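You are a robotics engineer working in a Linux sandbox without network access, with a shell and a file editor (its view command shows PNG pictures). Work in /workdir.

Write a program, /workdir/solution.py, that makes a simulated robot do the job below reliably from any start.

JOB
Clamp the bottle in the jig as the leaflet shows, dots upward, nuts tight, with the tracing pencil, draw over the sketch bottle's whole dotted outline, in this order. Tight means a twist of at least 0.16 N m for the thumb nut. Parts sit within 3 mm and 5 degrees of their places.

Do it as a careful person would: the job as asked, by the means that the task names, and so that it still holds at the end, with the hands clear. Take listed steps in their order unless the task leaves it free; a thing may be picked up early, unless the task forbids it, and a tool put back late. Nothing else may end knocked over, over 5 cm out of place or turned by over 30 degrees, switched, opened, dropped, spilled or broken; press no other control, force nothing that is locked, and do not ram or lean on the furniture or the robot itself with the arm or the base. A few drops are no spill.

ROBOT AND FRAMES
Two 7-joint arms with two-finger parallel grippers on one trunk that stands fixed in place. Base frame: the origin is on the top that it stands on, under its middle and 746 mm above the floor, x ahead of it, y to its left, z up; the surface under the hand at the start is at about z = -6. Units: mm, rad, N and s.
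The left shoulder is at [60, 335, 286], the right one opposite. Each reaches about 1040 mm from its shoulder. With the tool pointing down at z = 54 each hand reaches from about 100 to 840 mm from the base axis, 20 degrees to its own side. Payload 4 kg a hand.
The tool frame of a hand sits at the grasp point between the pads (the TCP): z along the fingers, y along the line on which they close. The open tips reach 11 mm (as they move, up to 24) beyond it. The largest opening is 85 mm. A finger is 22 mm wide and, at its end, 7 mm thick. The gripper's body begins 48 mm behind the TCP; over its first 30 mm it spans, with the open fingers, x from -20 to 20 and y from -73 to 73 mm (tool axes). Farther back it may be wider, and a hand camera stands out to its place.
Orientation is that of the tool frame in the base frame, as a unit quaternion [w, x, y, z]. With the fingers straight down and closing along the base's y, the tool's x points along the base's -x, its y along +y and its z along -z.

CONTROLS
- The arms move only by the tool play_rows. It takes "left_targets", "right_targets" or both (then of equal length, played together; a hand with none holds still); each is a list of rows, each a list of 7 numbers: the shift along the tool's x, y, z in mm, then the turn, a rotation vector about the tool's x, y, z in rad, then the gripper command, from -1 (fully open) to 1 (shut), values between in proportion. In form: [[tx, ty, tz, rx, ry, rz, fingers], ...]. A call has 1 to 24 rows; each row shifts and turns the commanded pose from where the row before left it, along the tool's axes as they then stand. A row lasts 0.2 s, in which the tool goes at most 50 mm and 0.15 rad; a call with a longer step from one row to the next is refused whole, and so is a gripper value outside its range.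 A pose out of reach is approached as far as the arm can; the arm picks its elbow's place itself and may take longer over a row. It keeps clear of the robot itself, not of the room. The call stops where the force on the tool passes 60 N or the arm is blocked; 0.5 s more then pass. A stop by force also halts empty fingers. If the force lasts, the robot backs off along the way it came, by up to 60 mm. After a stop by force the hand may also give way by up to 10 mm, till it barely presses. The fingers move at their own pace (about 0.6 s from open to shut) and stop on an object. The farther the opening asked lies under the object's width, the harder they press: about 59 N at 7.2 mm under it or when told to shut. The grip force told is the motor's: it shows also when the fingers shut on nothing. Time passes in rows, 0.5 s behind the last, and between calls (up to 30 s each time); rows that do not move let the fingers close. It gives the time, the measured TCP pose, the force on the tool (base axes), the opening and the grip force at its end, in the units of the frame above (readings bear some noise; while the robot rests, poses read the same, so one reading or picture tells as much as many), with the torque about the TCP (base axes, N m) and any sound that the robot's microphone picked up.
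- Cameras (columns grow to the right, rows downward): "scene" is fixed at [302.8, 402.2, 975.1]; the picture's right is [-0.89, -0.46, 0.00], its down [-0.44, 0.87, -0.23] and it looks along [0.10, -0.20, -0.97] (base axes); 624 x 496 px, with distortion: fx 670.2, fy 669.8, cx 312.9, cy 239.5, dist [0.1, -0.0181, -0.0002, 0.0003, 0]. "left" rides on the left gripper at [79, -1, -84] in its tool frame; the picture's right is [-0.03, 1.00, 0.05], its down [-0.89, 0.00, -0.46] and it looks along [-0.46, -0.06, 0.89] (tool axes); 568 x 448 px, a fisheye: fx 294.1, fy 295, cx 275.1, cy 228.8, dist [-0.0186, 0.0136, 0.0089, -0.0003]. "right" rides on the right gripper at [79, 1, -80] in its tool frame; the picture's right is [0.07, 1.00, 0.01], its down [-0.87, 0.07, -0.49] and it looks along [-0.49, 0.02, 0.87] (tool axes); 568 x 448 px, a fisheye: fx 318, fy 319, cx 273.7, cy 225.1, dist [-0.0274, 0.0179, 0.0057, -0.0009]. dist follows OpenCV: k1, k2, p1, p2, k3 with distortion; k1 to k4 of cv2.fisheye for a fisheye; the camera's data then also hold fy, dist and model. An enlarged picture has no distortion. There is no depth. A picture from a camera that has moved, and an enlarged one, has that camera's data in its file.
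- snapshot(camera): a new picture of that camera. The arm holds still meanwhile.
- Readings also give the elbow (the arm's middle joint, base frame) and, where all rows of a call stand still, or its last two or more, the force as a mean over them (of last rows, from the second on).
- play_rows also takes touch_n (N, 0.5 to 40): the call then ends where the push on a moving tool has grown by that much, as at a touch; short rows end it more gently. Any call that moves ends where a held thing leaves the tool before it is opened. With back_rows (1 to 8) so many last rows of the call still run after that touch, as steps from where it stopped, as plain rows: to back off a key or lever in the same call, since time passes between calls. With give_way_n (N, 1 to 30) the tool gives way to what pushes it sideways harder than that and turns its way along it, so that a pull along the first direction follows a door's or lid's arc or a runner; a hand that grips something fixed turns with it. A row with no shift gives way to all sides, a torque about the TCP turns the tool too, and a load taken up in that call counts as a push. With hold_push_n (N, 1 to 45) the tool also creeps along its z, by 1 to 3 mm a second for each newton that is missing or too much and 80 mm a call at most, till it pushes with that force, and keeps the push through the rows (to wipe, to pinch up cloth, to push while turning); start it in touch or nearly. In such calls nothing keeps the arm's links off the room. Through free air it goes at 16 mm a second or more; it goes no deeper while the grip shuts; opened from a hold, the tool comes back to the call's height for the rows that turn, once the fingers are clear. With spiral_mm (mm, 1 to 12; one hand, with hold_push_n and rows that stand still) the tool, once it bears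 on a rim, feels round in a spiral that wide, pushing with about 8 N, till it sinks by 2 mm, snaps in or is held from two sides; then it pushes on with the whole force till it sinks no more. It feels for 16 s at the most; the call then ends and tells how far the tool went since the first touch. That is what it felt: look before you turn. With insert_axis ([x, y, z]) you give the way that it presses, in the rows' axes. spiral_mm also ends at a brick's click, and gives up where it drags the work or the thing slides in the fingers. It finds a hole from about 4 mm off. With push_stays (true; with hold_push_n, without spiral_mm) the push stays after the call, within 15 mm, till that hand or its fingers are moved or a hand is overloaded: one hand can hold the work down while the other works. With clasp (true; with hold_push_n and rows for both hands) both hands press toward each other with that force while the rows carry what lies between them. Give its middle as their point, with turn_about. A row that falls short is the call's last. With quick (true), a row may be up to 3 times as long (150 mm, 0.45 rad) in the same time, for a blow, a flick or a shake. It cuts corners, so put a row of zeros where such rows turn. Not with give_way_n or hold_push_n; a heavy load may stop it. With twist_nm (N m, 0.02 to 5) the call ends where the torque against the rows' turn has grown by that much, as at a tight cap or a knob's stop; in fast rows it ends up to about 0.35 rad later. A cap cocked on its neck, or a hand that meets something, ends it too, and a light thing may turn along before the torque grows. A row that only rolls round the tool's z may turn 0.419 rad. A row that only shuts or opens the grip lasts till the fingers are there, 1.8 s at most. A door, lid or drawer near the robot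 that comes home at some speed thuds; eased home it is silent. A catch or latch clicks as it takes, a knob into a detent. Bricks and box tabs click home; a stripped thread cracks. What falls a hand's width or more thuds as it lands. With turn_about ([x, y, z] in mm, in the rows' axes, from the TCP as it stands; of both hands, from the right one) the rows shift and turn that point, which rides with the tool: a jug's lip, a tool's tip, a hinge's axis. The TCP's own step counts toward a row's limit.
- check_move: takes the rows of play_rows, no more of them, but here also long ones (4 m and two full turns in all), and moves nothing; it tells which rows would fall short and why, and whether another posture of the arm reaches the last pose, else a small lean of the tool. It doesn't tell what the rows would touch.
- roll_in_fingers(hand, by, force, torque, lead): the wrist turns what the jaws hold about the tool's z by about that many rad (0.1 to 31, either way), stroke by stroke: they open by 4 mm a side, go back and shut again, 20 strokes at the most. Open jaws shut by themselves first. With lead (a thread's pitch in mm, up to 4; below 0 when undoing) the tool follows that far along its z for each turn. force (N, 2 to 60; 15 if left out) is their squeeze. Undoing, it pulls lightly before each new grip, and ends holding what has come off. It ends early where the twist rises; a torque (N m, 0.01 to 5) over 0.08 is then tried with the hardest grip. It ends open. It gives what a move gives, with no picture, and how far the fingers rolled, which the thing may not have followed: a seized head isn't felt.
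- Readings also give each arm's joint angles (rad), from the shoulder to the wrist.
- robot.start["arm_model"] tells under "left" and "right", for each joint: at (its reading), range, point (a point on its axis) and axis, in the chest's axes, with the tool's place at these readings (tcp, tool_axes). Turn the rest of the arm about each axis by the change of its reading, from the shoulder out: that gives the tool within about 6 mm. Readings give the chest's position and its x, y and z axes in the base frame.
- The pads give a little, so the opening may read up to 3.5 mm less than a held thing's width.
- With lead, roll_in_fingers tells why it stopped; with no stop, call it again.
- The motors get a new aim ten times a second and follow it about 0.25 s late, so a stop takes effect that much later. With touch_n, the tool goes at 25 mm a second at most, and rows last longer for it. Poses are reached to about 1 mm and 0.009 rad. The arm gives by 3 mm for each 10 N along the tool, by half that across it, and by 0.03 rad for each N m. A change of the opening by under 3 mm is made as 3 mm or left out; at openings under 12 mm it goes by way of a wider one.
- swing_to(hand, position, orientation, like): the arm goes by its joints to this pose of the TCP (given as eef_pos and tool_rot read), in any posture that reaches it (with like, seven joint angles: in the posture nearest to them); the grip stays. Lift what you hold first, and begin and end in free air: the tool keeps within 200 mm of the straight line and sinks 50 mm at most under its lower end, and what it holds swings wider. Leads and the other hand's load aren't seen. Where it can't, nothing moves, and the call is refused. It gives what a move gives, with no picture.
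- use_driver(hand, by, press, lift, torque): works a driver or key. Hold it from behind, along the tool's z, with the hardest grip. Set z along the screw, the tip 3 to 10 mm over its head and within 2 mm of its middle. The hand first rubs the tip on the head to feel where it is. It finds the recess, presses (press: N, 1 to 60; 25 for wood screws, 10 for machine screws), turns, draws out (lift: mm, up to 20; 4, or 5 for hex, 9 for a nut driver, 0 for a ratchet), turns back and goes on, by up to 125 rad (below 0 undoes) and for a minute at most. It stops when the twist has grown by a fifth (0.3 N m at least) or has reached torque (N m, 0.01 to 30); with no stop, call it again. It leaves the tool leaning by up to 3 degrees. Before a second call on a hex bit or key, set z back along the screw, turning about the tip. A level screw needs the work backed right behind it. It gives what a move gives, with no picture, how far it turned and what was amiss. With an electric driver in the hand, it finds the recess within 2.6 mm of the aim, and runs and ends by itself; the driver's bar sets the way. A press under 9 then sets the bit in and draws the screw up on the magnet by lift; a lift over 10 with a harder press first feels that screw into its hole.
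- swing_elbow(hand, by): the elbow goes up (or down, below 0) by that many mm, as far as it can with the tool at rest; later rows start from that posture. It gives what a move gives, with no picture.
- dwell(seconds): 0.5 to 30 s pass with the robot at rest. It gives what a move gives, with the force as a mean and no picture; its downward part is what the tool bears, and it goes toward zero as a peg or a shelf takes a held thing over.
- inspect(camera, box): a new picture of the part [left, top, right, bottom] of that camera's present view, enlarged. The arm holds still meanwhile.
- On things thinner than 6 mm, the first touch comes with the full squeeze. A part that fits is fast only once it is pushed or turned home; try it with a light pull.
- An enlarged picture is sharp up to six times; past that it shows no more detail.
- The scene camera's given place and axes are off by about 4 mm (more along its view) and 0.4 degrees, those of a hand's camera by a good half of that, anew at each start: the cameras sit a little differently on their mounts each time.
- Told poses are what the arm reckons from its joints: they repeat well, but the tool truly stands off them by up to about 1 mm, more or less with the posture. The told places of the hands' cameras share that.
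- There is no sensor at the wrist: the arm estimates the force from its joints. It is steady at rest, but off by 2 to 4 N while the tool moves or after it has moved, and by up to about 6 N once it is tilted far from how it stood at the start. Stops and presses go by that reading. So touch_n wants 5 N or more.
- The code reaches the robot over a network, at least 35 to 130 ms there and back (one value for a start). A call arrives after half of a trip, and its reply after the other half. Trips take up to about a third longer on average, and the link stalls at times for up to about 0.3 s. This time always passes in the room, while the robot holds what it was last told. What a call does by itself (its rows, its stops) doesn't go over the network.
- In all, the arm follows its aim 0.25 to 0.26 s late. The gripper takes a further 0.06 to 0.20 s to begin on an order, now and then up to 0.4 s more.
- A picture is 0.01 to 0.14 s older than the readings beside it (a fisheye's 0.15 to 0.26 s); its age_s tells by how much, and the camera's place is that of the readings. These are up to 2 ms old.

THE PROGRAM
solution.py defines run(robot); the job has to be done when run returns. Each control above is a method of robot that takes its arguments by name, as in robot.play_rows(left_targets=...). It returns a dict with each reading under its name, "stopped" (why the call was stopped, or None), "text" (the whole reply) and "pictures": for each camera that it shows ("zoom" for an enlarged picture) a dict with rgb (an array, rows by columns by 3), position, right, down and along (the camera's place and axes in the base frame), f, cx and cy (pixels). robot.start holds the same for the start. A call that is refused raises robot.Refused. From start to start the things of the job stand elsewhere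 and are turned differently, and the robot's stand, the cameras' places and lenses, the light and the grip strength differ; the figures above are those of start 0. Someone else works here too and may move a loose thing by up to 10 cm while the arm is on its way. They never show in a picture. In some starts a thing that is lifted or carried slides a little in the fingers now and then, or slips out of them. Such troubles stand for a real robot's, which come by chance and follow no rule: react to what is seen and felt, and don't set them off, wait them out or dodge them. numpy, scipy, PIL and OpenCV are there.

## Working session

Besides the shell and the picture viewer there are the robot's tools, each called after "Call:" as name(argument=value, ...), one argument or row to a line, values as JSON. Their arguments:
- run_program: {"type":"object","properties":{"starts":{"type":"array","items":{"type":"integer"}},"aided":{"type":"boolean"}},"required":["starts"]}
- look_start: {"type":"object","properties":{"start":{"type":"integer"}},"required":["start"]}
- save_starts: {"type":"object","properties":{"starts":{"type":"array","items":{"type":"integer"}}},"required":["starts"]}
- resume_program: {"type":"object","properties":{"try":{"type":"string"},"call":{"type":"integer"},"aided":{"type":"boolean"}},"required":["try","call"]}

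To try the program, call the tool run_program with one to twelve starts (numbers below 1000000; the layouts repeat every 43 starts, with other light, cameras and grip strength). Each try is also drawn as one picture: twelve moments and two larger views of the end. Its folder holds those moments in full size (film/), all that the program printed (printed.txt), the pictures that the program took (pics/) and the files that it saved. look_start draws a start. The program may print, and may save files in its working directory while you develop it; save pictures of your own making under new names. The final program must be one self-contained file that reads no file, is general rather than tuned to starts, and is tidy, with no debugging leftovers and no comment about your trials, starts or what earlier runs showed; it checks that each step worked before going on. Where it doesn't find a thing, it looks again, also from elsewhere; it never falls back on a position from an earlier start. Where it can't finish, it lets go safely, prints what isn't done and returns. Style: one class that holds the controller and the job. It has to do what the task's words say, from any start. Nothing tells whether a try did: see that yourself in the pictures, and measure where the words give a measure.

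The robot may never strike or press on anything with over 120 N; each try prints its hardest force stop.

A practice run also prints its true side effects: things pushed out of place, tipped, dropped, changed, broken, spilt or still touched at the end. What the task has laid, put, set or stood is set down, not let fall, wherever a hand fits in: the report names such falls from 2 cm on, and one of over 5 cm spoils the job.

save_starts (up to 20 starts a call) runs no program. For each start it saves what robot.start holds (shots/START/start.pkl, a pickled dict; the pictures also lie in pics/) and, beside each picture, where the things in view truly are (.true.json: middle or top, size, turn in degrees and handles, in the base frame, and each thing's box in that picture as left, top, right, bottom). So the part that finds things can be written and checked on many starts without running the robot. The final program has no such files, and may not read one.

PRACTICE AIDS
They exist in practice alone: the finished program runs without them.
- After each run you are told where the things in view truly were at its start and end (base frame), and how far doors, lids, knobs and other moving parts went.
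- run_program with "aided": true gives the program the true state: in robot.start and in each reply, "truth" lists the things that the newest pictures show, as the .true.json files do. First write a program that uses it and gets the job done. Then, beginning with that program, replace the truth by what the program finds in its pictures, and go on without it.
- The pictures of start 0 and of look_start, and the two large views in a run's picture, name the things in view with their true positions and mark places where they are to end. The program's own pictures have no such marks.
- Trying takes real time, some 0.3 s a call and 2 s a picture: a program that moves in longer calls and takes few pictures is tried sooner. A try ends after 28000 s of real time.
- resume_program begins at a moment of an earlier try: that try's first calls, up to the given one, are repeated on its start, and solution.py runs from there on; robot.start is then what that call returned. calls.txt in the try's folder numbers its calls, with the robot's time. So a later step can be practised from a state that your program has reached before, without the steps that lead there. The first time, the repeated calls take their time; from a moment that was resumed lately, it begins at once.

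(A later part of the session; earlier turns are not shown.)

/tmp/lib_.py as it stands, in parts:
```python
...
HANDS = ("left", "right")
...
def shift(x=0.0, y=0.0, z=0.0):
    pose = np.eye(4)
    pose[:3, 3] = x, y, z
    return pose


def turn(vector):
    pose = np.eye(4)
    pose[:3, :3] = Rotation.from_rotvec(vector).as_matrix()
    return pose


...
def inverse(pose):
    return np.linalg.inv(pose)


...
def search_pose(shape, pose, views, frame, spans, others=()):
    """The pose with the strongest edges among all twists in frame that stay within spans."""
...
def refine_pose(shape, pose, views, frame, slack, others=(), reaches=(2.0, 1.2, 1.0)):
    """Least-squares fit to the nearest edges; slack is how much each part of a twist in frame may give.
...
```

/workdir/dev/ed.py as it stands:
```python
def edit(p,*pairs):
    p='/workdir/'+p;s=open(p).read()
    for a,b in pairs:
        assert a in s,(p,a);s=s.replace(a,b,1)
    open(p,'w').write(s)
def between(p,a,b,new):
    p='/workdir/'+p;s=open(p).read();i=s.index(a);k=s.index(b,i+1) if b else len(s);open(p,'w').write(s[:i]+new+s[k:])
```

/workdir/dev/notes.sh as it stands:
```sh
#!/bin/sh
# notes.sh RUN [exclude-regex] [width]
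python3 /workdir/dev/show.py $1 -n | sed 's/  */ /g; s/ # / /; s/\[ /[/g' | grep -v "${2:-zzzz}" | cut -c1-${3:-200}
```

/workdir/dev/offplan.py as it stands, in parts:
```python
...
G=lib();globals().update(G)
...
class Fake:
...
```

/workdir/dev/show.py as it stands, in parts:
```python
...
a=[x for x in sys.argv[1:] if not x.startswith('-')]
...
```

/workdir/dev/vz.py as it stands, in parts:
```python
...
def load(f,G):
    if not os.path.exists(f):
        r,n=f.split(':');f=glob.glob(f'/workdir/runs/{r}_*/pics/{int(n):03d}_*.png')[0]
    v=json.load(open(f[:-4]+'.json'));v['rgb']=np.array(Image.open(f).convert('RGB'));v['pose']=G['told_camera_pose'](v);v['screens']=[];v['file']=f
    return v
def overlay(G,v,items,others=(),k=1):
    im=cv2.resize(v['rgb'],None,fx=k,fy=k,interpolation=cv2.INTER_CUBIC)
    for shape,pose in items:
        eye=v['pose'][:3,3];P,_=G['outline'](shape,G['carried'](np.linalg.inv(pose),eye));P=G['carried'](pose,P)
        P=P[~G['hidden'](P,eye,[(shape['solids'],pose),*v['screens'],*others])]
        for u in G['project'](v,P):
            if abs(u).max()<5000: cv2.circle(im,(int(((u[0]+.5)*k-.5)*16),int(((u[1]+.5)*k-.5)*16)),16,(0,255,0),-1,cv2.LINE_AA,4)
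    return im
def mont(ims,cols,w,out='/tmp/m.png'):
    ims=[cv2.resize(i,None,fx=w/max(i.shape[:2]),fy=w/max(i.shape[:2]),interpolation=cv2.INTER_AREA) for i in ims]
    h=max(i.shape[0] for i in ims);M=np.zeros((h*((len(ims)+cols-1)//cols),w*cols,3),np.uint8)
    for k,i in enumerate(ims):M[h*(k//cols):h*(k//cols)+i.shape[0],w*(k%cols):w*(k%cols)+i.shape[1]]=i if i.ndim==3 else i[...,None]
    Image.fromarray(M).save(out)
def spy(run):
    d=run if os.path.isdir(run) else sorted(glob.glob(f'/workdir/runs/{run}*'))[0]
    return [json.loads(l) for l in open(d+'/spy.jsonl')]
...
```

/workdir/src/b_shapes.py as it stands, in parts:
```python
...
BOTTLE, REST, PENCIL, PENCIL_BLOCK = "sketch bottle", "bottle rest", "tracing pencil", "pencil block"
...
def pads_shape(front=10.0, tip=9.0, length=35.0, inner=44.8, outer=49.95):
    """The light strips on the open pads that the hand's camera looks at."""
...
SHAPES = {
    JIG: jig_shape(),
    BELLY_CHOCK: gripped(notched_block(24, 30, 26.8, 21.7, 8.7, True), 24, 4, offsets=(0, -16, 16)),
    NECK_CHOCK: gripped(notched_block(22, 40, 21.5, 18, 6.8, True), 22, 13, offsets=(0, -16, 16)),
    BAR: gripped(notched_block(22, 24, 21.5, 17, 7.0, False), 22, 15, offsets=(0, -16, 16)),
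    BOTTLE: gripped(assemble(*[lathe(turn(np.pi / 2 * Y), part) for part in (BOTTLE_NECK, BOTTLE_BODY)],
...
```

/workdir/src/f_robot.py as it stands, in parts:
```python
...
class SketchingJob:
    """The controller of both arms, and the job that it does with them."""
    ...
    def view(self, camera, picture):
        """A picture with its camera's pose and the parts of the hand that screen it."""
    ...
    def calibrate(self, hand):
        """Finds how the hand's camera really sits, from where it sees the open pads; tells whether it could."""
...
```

```bash
cd /workdir/dev && cat show.py | head -30; echo ---2; ./notes.sh 035_start2 | tail -12; python3 show.py 035_start2 36 50 | cut -c1-190; echo ---11; python3 show.py 035_start11 14 32 | cut -c1-190; echo ---5; ./notes.sh 035_start5 | tail -14; echo ---38;./notes.sh 035_start38 | tail -5;  python3 show.py 035_start38 58 64 | cut -c1-190; echo ---7; ./notes.sh 035_start7 | tail -12
```

```text
import sys,json,glob,os,numpy as np
# show.py rundir [from to] [-n notes only] [-j joints]
a=[x for x in sys.argv[1:] if not x.startswith('-')]
d=a[0] if os.path.isdir(a[0]) else sorted(glob.glob('/workdir/runs/'+a[0]+'*'))[-1]
lo,hi=(int(a[1]),int(a[2])) if len(a)>2 else (0,1e9)
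std={'stopped','time','truth','taken','file','chest position','chest axes','arm_model','text'}
f=lambda v,n=1:'['+','.join(f'{x:.{n}f}' for x in v)+']'
for l in open(d+'/spy.jsonl'):
    e=json.loads(l)
    if not lo<=e['n']<=hi:continue
    if 'note' in e:print(e['n'],'#',e['note']);continue
    r=e['r'];kw=e['kw']
    ex={k:v for k,v in r.items() if k not in std and not k.startswith(('left_','right_')) and 'joints allow' not in k}
    if '-n' in sys.argv and (e['call']=='check_move' or not r.get('refused')):continue
    if e['call'] in('inspect','snapshot') and not r.get('refused'):
        if '-p' in sys.argv:print(e['n'],r.get('file'),kw['camera'])
        continue
    h=kw.get('hand') or ('left' if 'left_targets' in kw else 'right' if 'right_targets' in kw else None) or globals().get('h') or 'left'
    s=f"{e['n']} {e['call'][:6]} {h[0]} "+' '.join(f'{k}={v}' for k,v in kw.items() if k not in('hand','left_targets','right_targets','orientation','like','position'))
    if h+'_eef_pos' in r:
        s+=f" t{r['time']} {f(r[h+'_eef_pos'])} F{f(r[h+'_wrist_force'])} o{r[h+'_opening']}/{r[h+'_finger_force']:.0f}"
        if '-j' in sys.argv:s+=' q'+f(r[h+'_joint angles'],2)
        if '-t' in sys.argv:s+=' T'+f(r[h+'_torque'],2)
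        if '-q' in sys.argv:s+=' '+f(r[h+'_tool_rot'],3)
    if r.get('stopped'):s+=' STOP:'+str(r['stopped'])
    if ex:s+=' '+str(ex)
    print(s)
---2
585 plan tracing pencil 16.63727983019953 right 20
589 sight tracing pencil 0.52 [-0.12 -0.78 -0. ] [0. 0. 0.]
592 search tracing pencil 2
592 plan tracing pencil 16.63727983019953 right 20
596 sight tracing pencil 0.46 [-0.02 -0.79 -0. ] [0. 0. 0.]
599 search tracing pencil 2
599 plan tracing pencil 16.63727983019953 right 20
603 sight tracing pencil 0.48 [-0.26 -0.8 -0. ] [0. 0. 0.]
606 search tracing pencil 2
606 plan tracing pencil 16.63727983019953 right 20
610 sight tracing pencil 0.52 [-0.28 -0.81 -0. ] [0. 0. 0.]
613 search tracing pencil 2
36 play_r l  t43.1 [347.6,-228.3,40.8] F[0.4,0.6,0.4] o33.6/0
37 play_r l  t45.5 [347.9,-227.9,123.2] F[0.1,0.2,-0.4] o33.6/0
38 dwell l seconds=0.5 t46.5 [347.8,-227.9,122.7] F[-0.1,0.0,-0.3] o33.6/0
39 # sight belly chock 0.94 [0.17 0.09 0.31] [ 0.08 -0.3   0.11]
39 # plan neck chock 27.0 right 20
40 play_r r  t48.4 [413.6,-629.9,237.8] F[0.1,-0.3,0.4] o42.3/0
41 play_r r  t50.7 [343.3,-427.9,116.3] F[0.9,-2.0,2.2] o42.3/0
42 dwell r seconds=0.7 t52.0 [343.5,-428.3,116.5] F[0.8,-1.6,1.9] o42.3/0
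43 # sight neck chock 0.78 [-0.53  0.07 -1.05] [ 0.   -0.   -0.29]
44 dwell r seconds=0.7 t53.5 [343.4,-428.3,116.5] F[1.0,-1.6,1.7] o42.3/0
45 # sight neck chock 0.78 [-0.   -0.01 -0.08] [-0.   -0.   -0.04]
46 play_r r touch_n=10.0 t56.5 [344.4,-428.2,74.8] F[0.3,-0.6,2.1] o42.3/0
47 play_r r touch_n=10.0 t59.4 [344.2,-427.9,29.8] F[-0.3,-0.8,2.9] o42.3/0
48 play_r r  t60.2 [344.4,-427.9,30.0] F[-0.3,-0.8,2.8] o42.3/0
49 dwell r seconds=0.5 t61.2 [344.4,-427.9,30.0] F[-0.2,-0.8,2.8] o42.3/0
50 play_r r  t62.4 [344.4,-427.9,30.0] F[-0.3,-0.8,2.9] o22.0/94
---11
14 play_r l touch_n=10.0 t16.5 [367.2,-96.5,70.3] F[-1.6,0.7,-2.4] o44.5/0
15 play_r l touch_n=10.0 t19.4 [368.0,-96.1,25.5] F[-1.4,-1.6,0.3] o44.5/0
16 play_r l  t20.2 [368.0,-96.2,26.0] F[-1.4,-1.5,0.4] o44.5/0
17 dwell l seconds=0.5 t21.2 [368.0,-96.2,25.9] F[-1.4,-1.5,0.4] o44.5/0
18 play_r l  t22.3 [368.0,-96.1,25.7] F[-1.3,-1.6,0.3] o24.1/77
19 dwell l seconds=0.5 t23.4 [368.0,-96.2,25.8] F[-1.0,-1.5,0.3] o24.1/77
20 play_r l  t25.1 [367.5,-95.5,71.0] F[-1.2,-1.5,-1.8] o24.1/76
21 play_r r  t28.4 [74.7,-662.5,251.1] F[0.1,-1.6,0.1] o85.3/0
22 play_r r  t29.4 [50.9,-649.1,247.0] F[2.2,-1.6,0.0] o85.3/0
23 play_r l  t32.3 [288.7,-323.3,155.9] F[-0.7,-1.6,-1.4] o24.1/77
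24 dwell l seconds=0.7 t33.6 [288.9,-323.1,155.7] F[-0.8,-1.6,-1.1] o24.1/76
25 # sight jig base 0.91 [-0.28  0.81  0.84] [ 0.    0.   -0.12]
26 dwell l seconds=0.7 t35.0 [288.9,-323.1,155.7] F[-0.9,-1.5,-1.2] o24.1/77
27 # sight jig base 0.92 [-0.03 -0.02 -0.01] [0.   0.   0.01]
28 #   closer 0.82 [ 0.17 -0.08 -0.  ]
29 # in hand belly chock [0.87, 0.87] [-0.52 -0.11  0.02] [ 0.05 -0.31 -0.16]
30 play_r l  t36.4 [253.8,-325.5,145.5] F[-1.2,0.4,-0.3] o24.1/77
31 play_r l touch_n=10.0 t38.4 [254.6,-325.9,113.7] F[-1.1,0.1,-0.7] o0.0/57 STOP:stopped in row 9 (left hand): the held thing left the tool; the commanded pose is now the measured one {'sto
---5
39 sight belly chock 0.83 [0.12 -0.01 0.02] [-0. -0. -0.01]
47 plan belly chock 30.0 left 20
51 sight belly chock 0.93 [0.6 -11.2 0.14] [0. 0. -7.17]
53 sight belly chock 0.93 [0. 0.03 -0.15] [0. 0. 0.]
61 plan belly chock 30.0 left 20
65 sight belly chock 0.04 [5.83 -11.42 -1.51] [0. 0. 2.99]
68 search belly chock 2
68 plan belly chock 30.0 left 20
72 sight belly chock 0.99 [0.39 -0.29 8.36] [0. -0. 0.15]
74 sight belly chock 0.97 [0.15 -0.1 0.14] [0. -0. 0.]
82 plan belly chock 30.0 left 20
86 sight belly chock 0.0 [-0.33 -0.05 -1.28] [-0. -0. -2.47]
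89 search belly chock 2
89 plan belly chock -inf None None
---38
47 left 1.6777147358548987 [0.2 -2.3 1. ]
51 sight belly chock 0.96 [1.06 0.38 1.8 ] [0.29 -0.44 -0.07]
51 plan neck chock 24.0 left 20
58 sight neck chock 0.87 [-0.88 0.79 -0.91] [0. -0. -0.07]
60 sight neck chock 0.86 [0.04 0.06 -0.13] [0. 0. -0.]
58 # sight neck chock 0.87 [-0.88  0.79 -0.91] [ 0.   -0.   -0.07]
59 dwell l seconds=0.7 t77.6 [216.7,-329.4,118.2] F[0.2,-1.5,0.1] o41.5/0
60 # sight neck chock 0.86 [ 0.04  0.06 -0.13] [ 0.  0. -0.]
61 play_r l touch_n=10.0 t80.8 [214.8,-328.7,77.2] F[0.5,-2.7,1.7] o41.5/0
62 play_r l touch_n=10.0 t83.9 [215.7,-329.0,37.1] F[0.6,-1.8,-0.5] o41.5/0 {'left hand out of reach, approached as far as the arm can': 'row 12 (row 12: the arm would meet the other arm; sh
63 play_r l  t85.5 [215.6,-329.0,97.2] F[0.6,-2.3,-1.1] o41.5/0
---7
725 plan tracing pencil 3.8876538772591545 right 20
729 sight tracing pencil 0.42 [-1.62 -0.01 0. ] [0. 0. -0.]
732 search tracing pencil 2
732 plan tracing pencil 3.8876538772591545 right 20
736 sight tracing pencil 0.43 [-1.61 -0.02 0. ] [0. 0. -0.]
739 search tracing pencil 2
739 plan tracing pencil 3.8876538772591545 right 20
743 sight tracing pencil 0.42 [-1.72 -0.16 0. ] [-0. 0. -0.]
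746 search tracing pencil 2
746 plan tracing pencil 3.8876538772591545 right 20
750 sight tracing pencil 0.42 [-1.74 -0.17 0. ] [-0. 0. -0.]
753 search tracing pencil 2
```

```bash
cd /workdir/dev && python3 - <<'E'
from ed import *
edit('dev/show.py',("d=a[0] if os.path.isdir(a[0]) else sorted(glob.glob('/workdir/runs/'+a[0]+'*'))[-1]","d=a[0] if os.path.isdir(a[0]) else min(glob.glob('/workdir/runs/'+a[0]+'*'),key=len)"))
E
echo ---2; python3 show.py 035_start2 5 50 | cut -c1-170; echo ---5; python3 show.py 035_start5 5 60 | cut -c1-150; echo ---38; python3 show.py 035_start38 51 57 | cut -c1-200;  python3 show.py 035_start38 62 62 | cut -c60-500;  python3 show.py 035_start11 31 31 | cut -c160-500
```

```text
---2
5 play_r l  t2.2 [446.7,104.7,249.8] F[0.1,0.0,-0.1] o44.1/0
6 play_r l  t5.2 [356.7,149.8,203.6] F[0.9,-0.4,2.9] o44.1/0
7 play_r l  t7.6 [299.5,179.5,107.2] F[-0.3,0.4,1.6] o44.1/0
8 dwell l seconds=0.7 t8.8 [299.5,179.8,107.3] F[-0.1,0.5,1.3] o44.1/0
9 # sight belly chock 0.82 [-0.57 -0.36  0.09] [-0.  -0.   0.2]
10 dwell l seconds=0.7 t10.3 [299.5,179.9,107.3] F[0.0,0.5,1.4] o44.1/0
11 # sight belly chock 0.83 [0.02 0.01 0.05] [-0. -0.  0.]
12 play_r l touch_n=10.0 t13.0 [299.2,179.9,67.1] F[2.0,-1.3,1.0] o44.1/0
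13 play_r l touch_n=10.0 t16.0 [299.9,179.8,22.1] F[1.8,0.5,1.6] o44.1/0
14 play_r l  t16.8 [300.0,179.8,22.4] F[1.8,0.5,1.6] o44.1/0
15 dwell l seconds=0.5 t17.8 [300.0,179.8,22.4] F[1.8,0.5,1.6] o44.1/0
16 play_r l  t19.0 [300.0,179.8,22.3] F[1.8,0.6,1.6] o0.0/45
17 dwell l seconds=0.5 t20.1 [300.0,179.8,22.3] F[1.7,0.5,1.6] o0.0/45
18 play_r l  t21.2 [300.0,179.8,22.3] F[1.4,-0.1,1.0] o44.5/0
19 play_r l  t22.8 [299.4,180.0,82.6] F[1.9,-1.0,0.3] o44.5/0
19 # plan belly chock 30.0 left 20
20 play_r l  t23.5 [299.2,180.1,82.1] F[1.5,-0.9,0.0] o44.5/0
21 play_r l  t25.3 [299.5,181.0,106.7] F[0.2,1.6,2.4] o44.5/0
22 dwell l seconds=0.7 t26.6 [299.7,180.5,106.9] F[0.2,1.5,2.5] o44.5/0
23 # sight belly chock 0.0 [-10.54   7.34  -1.06] [-0.   -0.    1.52]
24 dwell l seconds=2 t29.4 [299.7,180.5,106.8] F[0.3,1.5,2.4] o44.5/0
26 # search belly chock 2
26 # plan belly chock 27.0 right 20
27 play_r r  t30.8 [410.8,-355.8,273.3] F[-0.2,0.2,-0.5] o44.5/0
28 play_r l  t34.6 [369.7,449.4,194.9] F[0.5,0.7,1.0] o44.5/0
29 play_r l  t37.6 [93.1,719.3,218.6] F[1.6,-1.0,1.7] o44.5/0
30 swing_ l by=10.0 t39.0 [93.7,718.7,218.9] F[2.1,-0.8,0.7] o44.5/0
31 play_r l  t41.9 [-325.8,561.3,242.8] F[0.3,1.0,-0.5] o44.5/0
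32 swing_ l by=21.07104276700727 t43.6 [-325.4,561.5,243.5] F[1.8,0.3,0.8] o44.5/0
33 play_r l  t45.1 [-325.2,562.9,243.3] F[1.8,-0.9,0.7] o44.5/0
34 play_r r  t48.9 [435.3,-34.0,218.4] F[0.8,-1.2,-0.9] o44.5/0
35 swing_ r by=40.253536206884746 t50.9 [435.5,-34.3,219.3] F[1.1,-0.1,-1.3] o44.5/0
36 play_r r  t54.4 [229.0,226.7,107.1] F[0.3,-1.0,-1.4] o44.5/0
37 dwell r seconds=0.7 t55.6 [229.0,226.6,107.0] F[0.3,-0.9,-1.2] o44.5/0
38 # sight belly chock 0.83 [ 0.34  0.23 -0.13] [-0.   -0.   -0.15]
39 dwell r seconds=0.7 t57.1 [229.0,226.6,107.0] F[0.3,-0.9,-1.4] o44.5/0
40 # sight belly chock 0.84 [-0.02 -0.03  0.13] [-0.   -0.    0.02]
41 play_r r touch_n=10.0 t59.9 [229.5,225.7,66.7] F[0.1,-0.7,-2.5] o44.5/0
42 play_r r touch_n=10.0 t62.9 [229.5,225.3,22.0] F[-0.1,0.5,-0.4] o44.5/0
43 play_r r  t63.6 [229.4,225.3,22.0] F[-0.3,0.4,-0.3] o44.5/0
44 dwell r seconds=0.5 t64.7 [229.4,225.3,22.0] F[-0.1,0.4,-0.3] o44.5/0
45 play_r r  t66.4 [229.0,226.1,22.1] F[0.5,-1.3,-1.8] o24.2/62
46 dwell r seconds=0.5 t67.4 [229.0,226.1,22.1] F[0.6,-1.3,-1.6] o24.2/61
47 play_r r  t69.2 [228.8,225.9,67.4] F[0.5,0.9,-2.2] o24.2/62
48 play_r r  t70.9 [228.7,197.7,177.0] F[-1.0,-0.1,-2.5] o0.0/49 STOP:stopped in row 7 (right hand): the held thing left the tool; the commanded pose is now the measured 
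---5
5 play_r l  t2.0 [376.0,-2.2,273.1] F[-0.1,-0.2,0.0] o43.5/0
6 play_r l  t5.0 [385.2,115.5,177.7] F[0.0,-0.7,-0.1] o43.5/0
7 play_r l  t6.2 [385.1,114.6,110.9] F[0.1,1.8,1.0] o43.5/0
8 dwell l seconds=0.7 t7.5 [385.2,114.6,111.2] F[0.0,1.8,1.0] o43.5/0
9 # sight belly chock 0.89 [ 0.04 -0.91  8.27] [ 0.    0.   -0.24]
10 dwell l seconds=0.7 t9.1 [385.2,114.6,111.2] F[0.1,1.7,0.9] o43.5/0
11 # sight belly chock 0.87 [ 0.05 -0.02  0.32] [ 0. -0. -0.]
12 play_r l touch_n=10.0 t11.6 [383.9,114.9,79.8] F[0.3,-0.5,0.2] o43.5/0
13 play_r l touch_n=10.0 t14.6 [384.0,114.7,34.2] F[-0.9,1.3,0.3] o43.5/0
14 play_r l  t15.4 [384.0,114.7,34.5] F[-0.9,1.3,0.3] o43.5/0
15 dwell l seconds=0.5 t16.6 [384.0,114.7,34.5] F[-1.0,1.3,0.3] o43.5/0
16 play_r l  t17.7 [384.4,114.5,35.4] F[-0.2,-0.9,1.0] o0.0/62 STOP:stopped in row 1 (left hand): the held thing left the tool; the commanded pose is 
17 dwell l seconds=0.5 t18.8 [384.3,114.6,35.4] F[-0.2,-0.4,-0.7] o0.0/63
18 play_r l  t20.0 [384.3,114.6,35.3] F[-0.3,0.1,0.0] o44.2/0
19 play_r l  t21.6 [383.8,114.6,95.6] F[-0.3,-0.6,-1.3] o44.2/0
19 # plan belly chock 30.0 left 20
20 play_r l  t22.4 [383.8,114.6,95.3] F[-0.2,-0.6,-1.3] o44.2/0
21 play_r l  t24.1 [384.6,114.7,119.7] F[1.2,-0.3,-0.3] o44.2/0
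22 dwell l seconds=0.7 t25.4 [384.6,114.6,120.2] F[1.2,-0.4,-0.1] o44.2/0
23 # sight belly chock 0.84 [0.22 2.95 0.09] [ 0.   -0.    1.31]
24 dwell l seconds=0.7 t27.0 [384.6,114.7,120.1] F[1.2,-0.4,-0.2] o44.2/0
25 # sight belly chock 0.9 [ 0.02  0.1  -0.13] [ 0.   -0.   -0.04]
26 play_r l touch_n=10.0 t30.1 [386.4,114.5,79.7] F[1.3,-1.8,-0.2] o44.2/0
27 play_r l touch_n=10.0 t33.1 [387.0,114.5,35.1] F[-0.5,-0.3,-0.2] o44.2/0
28 play_r l  t34.0 [387.2,114.4,35.5] F[-0.5,-0.3,-0.3] o44.2/0
29 dwell l seconds=0.5 t35.1 [387.1,114.4,35.4] F[-0.6,-0.3,-0.2] o44.2/0
30 play_r l  t36.3 [387.2,114.3,35.5] F[-0.2,1.0,2.5] o0.0/62
31 dwell l seconds=0.5 t37.4 [387.2,114.3,35.5] F[-0.1,1.1,2.5] o0.0/63
32 play_r l  t38.6 [387.5,114.1,34.9] F[0.5,0.2,1.2] o44.2/0
33 play_r l  t40.2 [387.9,114.1,94.9] F[0.0,-0.6,-0.8] o44.2/0
33 # plan belly chock 30.0 left 20
34 play_r l  t41.1 [387.8,114.2,94.5] F[0.1,-0.5,-0.7] o44.2/0
35 play_r l  t42.7 [387.1,114.4,119.8] F[-0.3,-0.6,-0.2] o44.2/0
36 dwell l seconds=0.7 t44.0 [387.0,114.5,119.8] F[0.2,-0.4,0.0] o44.2/0
37 # sight belly chock 0.84 [ 0.31  6.65 -0.17] [-0.   -0.   -0.22]
38 dwell l seconds=0.7 t45.6 [387.0,114.5,119.8] F[0.2,-0.5,0.1] o44.2/0
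39 # sight belly chock 0.83 [ 0.12 -0.01  0.02] [-0.   -0.   -0.01]
40 play_r l touch_n=10.0 t48.8 [393.0,113.1,79.1] F[-0.3,0.6,0.7] o44.2/0
41 play_r l touch_n=10.0 t51.8 [393.8,113.2,34.3] F[0.4,0.7,1.1] o44.2/0
42 play_r l  t52.6 [393.9,113.0,34.6] F[0.4,0.7,1.2] o44.2/0
43 dwell l seconds=0.5 t53.7 [393.9,113.0,34.5] F[0.4,0.6,1.2] o44.2/0
44 play_r l  t55.3 [394.4,112.1,35.9] F[-1.0,-0.3,-1.2] o0.0/52 STOP:stopped in row 1 (left hand): the held thing left the tool; the commanded pose is
45 dwell l seconds=0.5 t56.5 [394.6,112.0,36.1] F[-0.9,-0.3,-1.2] o0.0/51
46 play_r l  t57.7 [394.6,112.0,36.1] F[-1.0,-0.3,-1.2] o44.5/0
47 play_r l  t59.1 [395.0,111.4,96.6] F[-0.1,0.4,-1.2] o44.5/0
47 # plan belly chock 30.0 left 20
48 play_r l  t59.9 [395.0,111.3,95.9] F[0.1,0.3,-1.1] o44.5/0
49 play_r l  t61.6 [393.8,112.7,120.2] F[0.0,-1.0,0.9] o44.5/0
50 dwell l seconds=0.7 t62.9 [393.8,112.7,120.7] F[0.0,-0.8,0.5] o44.5/0
51 # sight belly chock 0.93 [  0.6  -11.2    0.14] [ 0.    0.   -7.17]
52 dwell l seconds=0.7 t64.4 [393.8,112.7,120.6] F[-0.1,-0.9,0.4] o44.5/0
53 # sight belly chock 0.93 [ 0.    0.03 -0.15] [0. 0. 0.]
54 play_r l touch_n=10.0 t67.5 [382.4,113.4,79.6] F[1.7,-0.2,0.2] o44.5/0
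55 play_r l touch_n=10.0 t70.5 [382.8,113.9,35.1] F[0.2,0.2,0.1] o44.5/0
56 play_r l  t71.3 [382.8,113.9,35.4] F[0.2,0.1,0.2] o44.5/0
57 dwell l seconds=0.5 t72.4 [382.8,113.9,35.4] F[0.2,0.1,0.2] o44.5/0
58 play_r l  t73.6 [383.0,113.7,34.6] F[0.1,-0.2,-0.3] o0.0/53 STOP:stopped in row 1 (left hand): the held thing left the tool; the commanded pose is 
59 dwell l seconds=0.5 t74.7 [383.1,113.7,34.8] F[0.2,-0.3,-0.4] o0.0/53
60 play_r l  t76.1 [383.0,113.7,34.7] F[0.1,0.0,-0.6] o44.5/0
---38
51 # sight belly chock 0.96 [1.06 0.38 1.8 ] [ 0.29 -0.44 -0.07]
51 # plan neck chock 24.0 left 20
52 play_r l  t65.0 [472.7,-205.2,130.3] F[1.2,-2.2,1.1] o41.5/0
53 play_r r  t68.2 [105.1,-755.1,268.3] F[0.9,0.7,0.3] o85.2/0
54 play_r r  t70.2 [-127.6,-738.6,245.7] F[0.5,1.1,0.7] o85.2/0
55 swing_ r by=10.0 t71.7 [-127.6,-738.9,246.1] F[0.6,1.0,0.9] o85.2/0
56 play_r l  t74.6 [216.6,-329.9,118.9] F[-0.6,-1.4,-0.6] o41.5/0
57 dwell l seconds=0.7 t76.0 [216.7,-329.4,118.3] F[0.2,-1.5,0.1] o41.5/0
.8,-0.5] o41.5/0 {'left hand out of reach, approached as far as the arm can': 'row 12 (row 12: the arm would meet the other arm; short by 4.0 mm and 0.0 rad)'}
e is now the measured one {'stopped in row 9 (left hand)': 'the held thing left the tool; the commanded pose is now the measured one'}
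```

View /workdir/runs/035_start5/film.png

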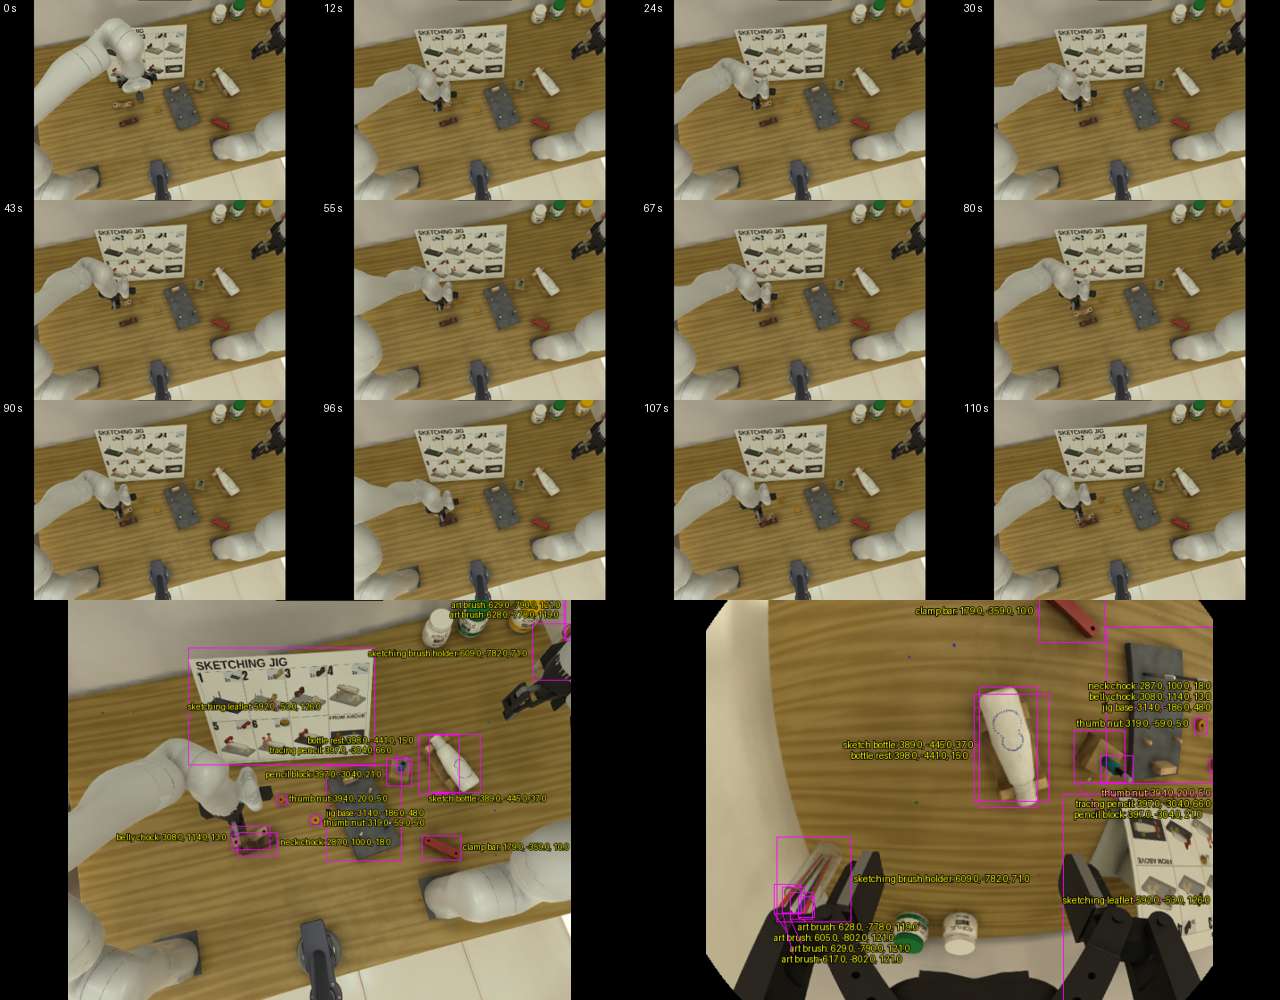

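```bash
cd /workdir/dev; cat > t_cal.py <<'E'
from offplan import *
import glob
def views_of(d,h):
    i=int(d.split('start')[1]);st=pickle.load(open(f'/workdir/shots/{i}/start.pkl','rb'))
    fs=[e['r']['file'] for e in spy(d) if e.get('call')=='inspect' and e['kw']['camera']==h][:2]
    j=SketchingJob(Fake(i));vs=[j.view(h,load(d+'/'+f,G)) for f in fs];return j,vs
if __name__=='__main__':
  ims=[]
  for d in sorted(sum([glob.glob('/workdir/runs/'+p+'*') for p in sys.argv[1].split(',')],[])):
    out=d.split('/')[-1]
    for h in HANDS:
        j,vs=views_of(d,h);it=iter(vs);j.enlarge=lambda *a:next(it);sup=[]
        old=G['refine_pose']
        def rp(*a,**k):r=old(*a,**k);sup.append(r);return r
        G['refine_pose']=rp;ok=j.calibrate(h);G['refine_pose']=old
        out+=f'  {h[0]} {sup[-1][1]:.2f} {(inverse(j.arms[h]["mount"])@inverse(sup[-1][0])@vs[0]["tool"]@j.arms[h]["mount"])[:3,3]}'
        if sup[-1][1]<float(sys.argv[2]):ims+=[overlay(G,dict(v,screens=[]),[(pads_shape(),sup[-1][0])]) for v in vs]
    print(out)
  if ims:mont(ims[:8],4,400)
E
export OMP_NUM_THREADS=1; python3 t_cal.py 035 0.6
```

```text
035_start11  l 0.88 [ 1.65  0.3  -4.04]  r 0.70 [ 1.22 -2.17 -0.89]
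035_start2  l 0.82 [0.16 1.67 1.09]  r 0.93 [-0.53  2.77  0.55]
035_start22  l 0.98 [ 0.27 -1.91 -1.45]  r 1.00 [-1.   -1.02  0.55]
035_start24  l 0.99 [-0.67 -1.57  2.07]  r 1.00 [ 0.17 -0.4  -3.07]
035_start33  l 0.79 [-1.66  0.43 -0.13]  r 0.87 [-1.99 -3.16 -1.  ]
035_start38  l 0.82 [-1.12  1.01 -2.94]  r 0.68 [-0.37 -0.28  0.6 ]
035_start5  l 0.58 [ -1.9    4.51 -10.96]  r 1.00 [ 1.31 -0.44 -1.28]
035_start7  l 0.91 [-0.01 -0.68 -0.58]  r 0.66 [-1.24 -0.9   4.32]
```

View /tmp/m.png

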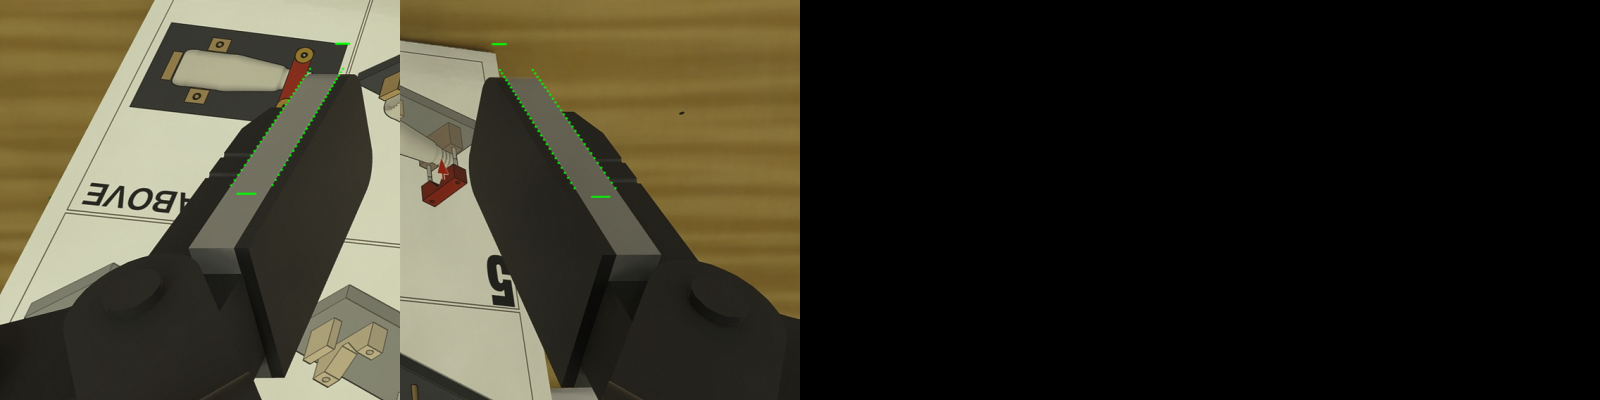

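```bash
cd /workdir/dev && python3 - <<'E'
from ed import *
between('src/f_robot.py','        frame = tool @ shift(10, 0, -8) @ turn(-0.6 * Y)','        if support > 0.45:','''        frame = tool @ shift(10, 0, -8) @ turn(np.pi / 2 * Y)
        fits = []
        for along in (-9, -3, 3, 9):
            seen = search_pose(pads, tool @ shift(z=along), views, frame, [4, 8, 9, 0, 0, 0])
            seen = search_pose(pads, seen, views, frame, [2, 2, 2, 0, 0, 0])
            fits.append(refine_pose(pads, seen, views, frame, [5, 5, 5, 0.005, 0.001, 0.005], reaches=(1.2, 0.8, 0.6)))
        seen, support = max(fits, key=lambda fit: fit[1])
''')
E
export OMP_NUM_THREADS=1; python3 t_cal.py 035,011,012,013 0.7 | cut -c5-
```

```text
start16  l 0.47 [ 0.73 -0.54 -7.14]  r 0.05 [ 1.72  4.92 -6.14]
start6  l 0.13 [-2.06  4.71 -7.53]  r 0.00 [ 0.89  4.8  -3.33]
start0  l 0.00 [-0.9   7.9  -9.81]  r 0.02 [ 0.34  5.36 -3.87]
start12  l 0.43 [-0.58 -0.73 -7.3 ]  r 0.21 [ 2.62  8.33 -8.63]
start130  l 0.30 [ 3.95  0.51 -6.47]  r 0.12 [ 0.72  2.64 -8.42]
start14  l 0.73 [-1.73 -1.24 -4.4 ]  r 0.38 [-2.09 -1.05 -4.82]
start17  l 0.33 [-5.92  0.3  -6.56]  r 0.19 [ 0.81  3.83 -6.41]
start19  l 0.33 [ 1.76 -3.68 -9.21]  r 0.06 [ 1.97  4.32 -9.04]
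start2  l 0.37 [ 0.12  4.64 -6.4 ]  r 0.12 [-0.27  5.28 -4.49]
start29  l 0.00 [ 0.76  4.16 -8.8 ]  r 0.00 [ 2.33  3.78 -2.72]
start4  l 0.81 [ 1.13  1.09 -6.16]  r 0.19 [ 2.35  3.87 -9.19]
start5  l 0.30 [ -2.01   4.54 -10.68]  r 0.18 [ 1.34  0.7  -3.86]
start7  l 0.11 [-0.15  2.27 -6.24]  r 0.06 [-0.84  6.66 -9.18]
start8  l 0.03 [ -0.53   5.75 -11.34]  r 0.02 [ -1.88   5.67 -12.28]
start11  l 0.55 [-0.86 -1.58 -8.65]  r 0.33 [-1.58 -3.25 -6.78]
start13  l 0.63 [-0.01 -1.11 -5.28]  r 0.31 [ 3.15 -5.17 -7.44]
start15  l 1.00 [-2.16 -0.75 -5.61]  r 0.19 [-2.6   4.83 -6.71]
start22  l 0.30 [ 2.98 -3.62 -7.46]  r 0.00 [ -0.45   3.33 -11.17]
start24  l 0.00 [-3.76  8.1  -3.42]  r 1.00 [ 0.22 -0.35 -3.16]
start25  l 0.30 [ 1.42 -0.23 -7.86]  r 0.00 [  1.9    5.26 -10.65]
start3  l 0.70 [-1.51  1.79 -4.3 ]  r 0.34 [ 1.64  4.93 -3.64]
start31  l 1.00 [-0.69 -0.54 -4.43]  r 0.18 [ 0.98  4.81 -4.23]
start33  l 0.11 [-0.99  5.42 -8.75]  r 0.00 [ -1.62   1.93 -13.23]
start35  l 0.34 [ 2.32 -1.28 -9.99]  r 0.00 [ 4.72 11.16 -4.61]
start38  l 0.81 [-1.06  0.99 -2.98]  r 0.33 [-2.2  -2.28 -5.21]
start42  l 0.19 [-0.93  4.83 -8.59]  r 0.03 [-0.7   1.7  -5.14]
start11  l 0.32 [ -0.99  -0.97 -10.13]  r 0.35 [-1.54 -3.26 -6.64]
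start2  l 0.34 [ 0.08  4.68 -6.3 ]  r 0.08 [-0.27  5.2  -4.21]
start22  l 0.30 [ 3.   -3.6  -7.52]  r 0.00 [ -0.43   3.39 -11.15]
start24  l 0.36 [-2.02  7.15 -8.48]  r 1.00 [ 0.17 -0.4  -3.08]
start33  l 0.09 [-1.    5.49 -8.89]  r 0.00 [ -1.66   1.69 -12.44]
start38  l 0.74 [-2.11  0.45 -4.41]  r 0.33 [-2.15 -2.26 -5.26]
start5  l 0.28 [ -1.91   4.51 -10.96]  r 0.21 [ 1.44  0.59 -3.64]
start7  l 0.11 [-0.24  2.37 -6.18]  r 0.06 [-0.96  4.22 -4.58]
```

View /tmp/m.png

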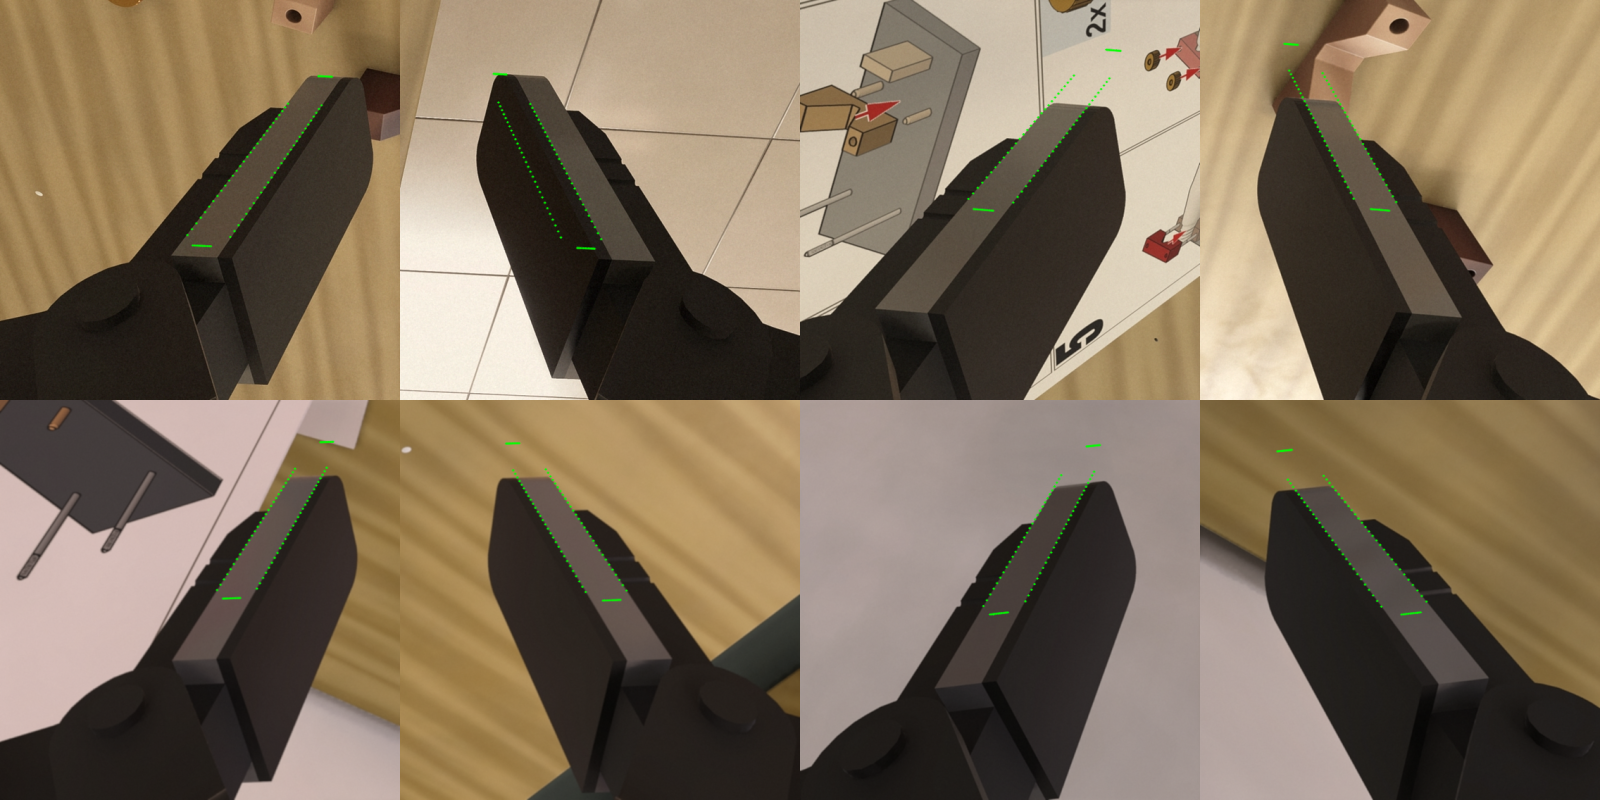

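```bash
cd /workdir/dev && sed -i "s/;G\['refine_pose'\]=old/;G['refine_pose']=old;sup.sort(key=lambda f:f[1])/" t_cal.py; export OMP_NUM_THREADS=1; python3 t_cal.py 035_start5,011,012,013 0.62 | cut -c10- | sed 's/  */ /g' | awk '{printf "%s%s",$0,(NR%2?" | ":"\n")}'
```

```text
16 l 0.99 [-2. 0.6 -1.32] r 0.98 [ 2.36 -1.47 6.33] | 6 l 0.75 [-2.38 0.94 1.12] r 0.82 [0.09 0.42 5.38]
0 l 0.63 [-0.09 0.92 3.84] r 1.00 [ 0.41 -0.56 6.76] | 12 l 0.98 [-2.77 1.07 -0.97] r 1.00 [ 0.53 -0.25 -0.4 ]
130 l 1.00 [ 0.75 1.04 -0.67] r 1.00 [ 0.92 -0.47 -2.28] | 14 l 0.99 [-0.85 -0.78 -2.8 ] r 1.00 [0.92 0.78 1.56]
17 l 0.98 [-2.57 1.36 -0.37] r 0.98 [ 1.01 -2.88 5.66] | 19 l 0.99 [-0.8 -2.16 -2.89] r 1.00 [ 1.43 -1.38 4.9 ]
2 l 0.88 [0.23 1.63 0.99] r 0.83 [-0.58 2.76 0.43] | 29 l 0.97 [-0.03 -1.09 0.58] r 0.99 [2.04 1.16 3.53]
4 l 0.81 [ 1.13 1.09 -6.16] r 1.00 [ 2.09 -1.47 1.81] | 5 l 0.86 [-2.25 0.9 -2.8 ] r 1.00 [ 1.38 -0.45 -1.27]
7 l 0.92 [ 0.07 -0.77 -0.66] r 0.84 [-1.13 -0.99 4.1 ] | 8 l 0.97 [ 0.32 -1.89 1.67] r 1.00 [-2.35 -1.15 -0.37]
11 l 0.89 [ 1.61 0.33 -3.95] r 0.63 [ 1.23 -2.17 -0.99] | 13 l 0.69 [ 0.07 -1.44 -4.54] r 1.00 [ 0.56 -3.52 -1.22]
15 l 1.00 [-2.16 -0.75 -5.61] r 1.00 [-1.79 0.86 0.54] | 22 l 0.98 [ 0.22 -1.92 -1.41] r 1.00 [-1. -1.04 0.42]
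24 l 0.98 [-0.67 -1.56 2.1 ] r 1.00 [ 0.22 -0.35 -3.16] | 25 l 0.99 [-1.69 0.38 -1.95] r 0.99 [ 1.86 -0.44 2.67]
3 l 0.70 [-1.51 1.79 -4.3 ] r 1.00 [ 0.72 -0.24 8.71] | 31 l 1.00 [-0.69 -0.54 -4.43] r 0.99 [ 0.56 -1.24 9.53]
33 l 0.81 [-1.62 0.44 -0.13] r 0.95 [-1.93 -3.22 -1.08] | 35 l 1.00 [-0.19 0.17 -3.47] r 1.00 [-1.84 -4.02 4.34]
38 l 0.81 [-1.06 0.99 -2.98] r 0.67 [-0.41 -0.29 0.64] | 42 l 0.89 [-0.17 -0.48 1.25] r 1.00 [-0.94 -1.48 2.62]
5 l 1.00 [-2.24 0.8 -2.91] r 1.00 [ 1.3 -0.44 -1.28] | 
```

```bash
cd /workdir/dev && sed -i 's/for along in (-9, -3, 3, 9):/for along in (-12, -6, 0, 6, 12):/' ../src/f_robot.py; export OMP_NUM_THREADS=1; cat > t.py <<'E'
from offplan import *
ims=[]
for i in(7,22,24,33):
    d=f'/workdir/runs/035_start{i}';st=pickle.load(open(d+'/tight.pkl','rb'));j=SketchingJob.__new__(SketchingJob);vars(j).update(st)
    e=[e for e in spy(d) if e.get('call')=='inspect'][-1];h=e['kw']['camera'];j.reading=dict(j.reading);j.reading[h+'_opening']=37
    v=j.view(h,load(d+'/'+e['r']['file'],G));P=j.poses[PENCIL];S=SHAPES[PENCIL]
    P=search_pose(S,P,[v],P,[4,4,0,0,0,0]);P,s=refine_pose(S,P,[v],P,[3,3,0,0,0,0]);print(s)
    ims.append(overlay(G,v,[(S,P),(SHAPES[PENCIL_BLOCK],P@shift(z=-12))]))
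mont(ims,4,400)
E
python3 t.py
```

```text
0.41994075252946333
0.4495745822240961
0.5177346758079276
0.40025304827087904
```

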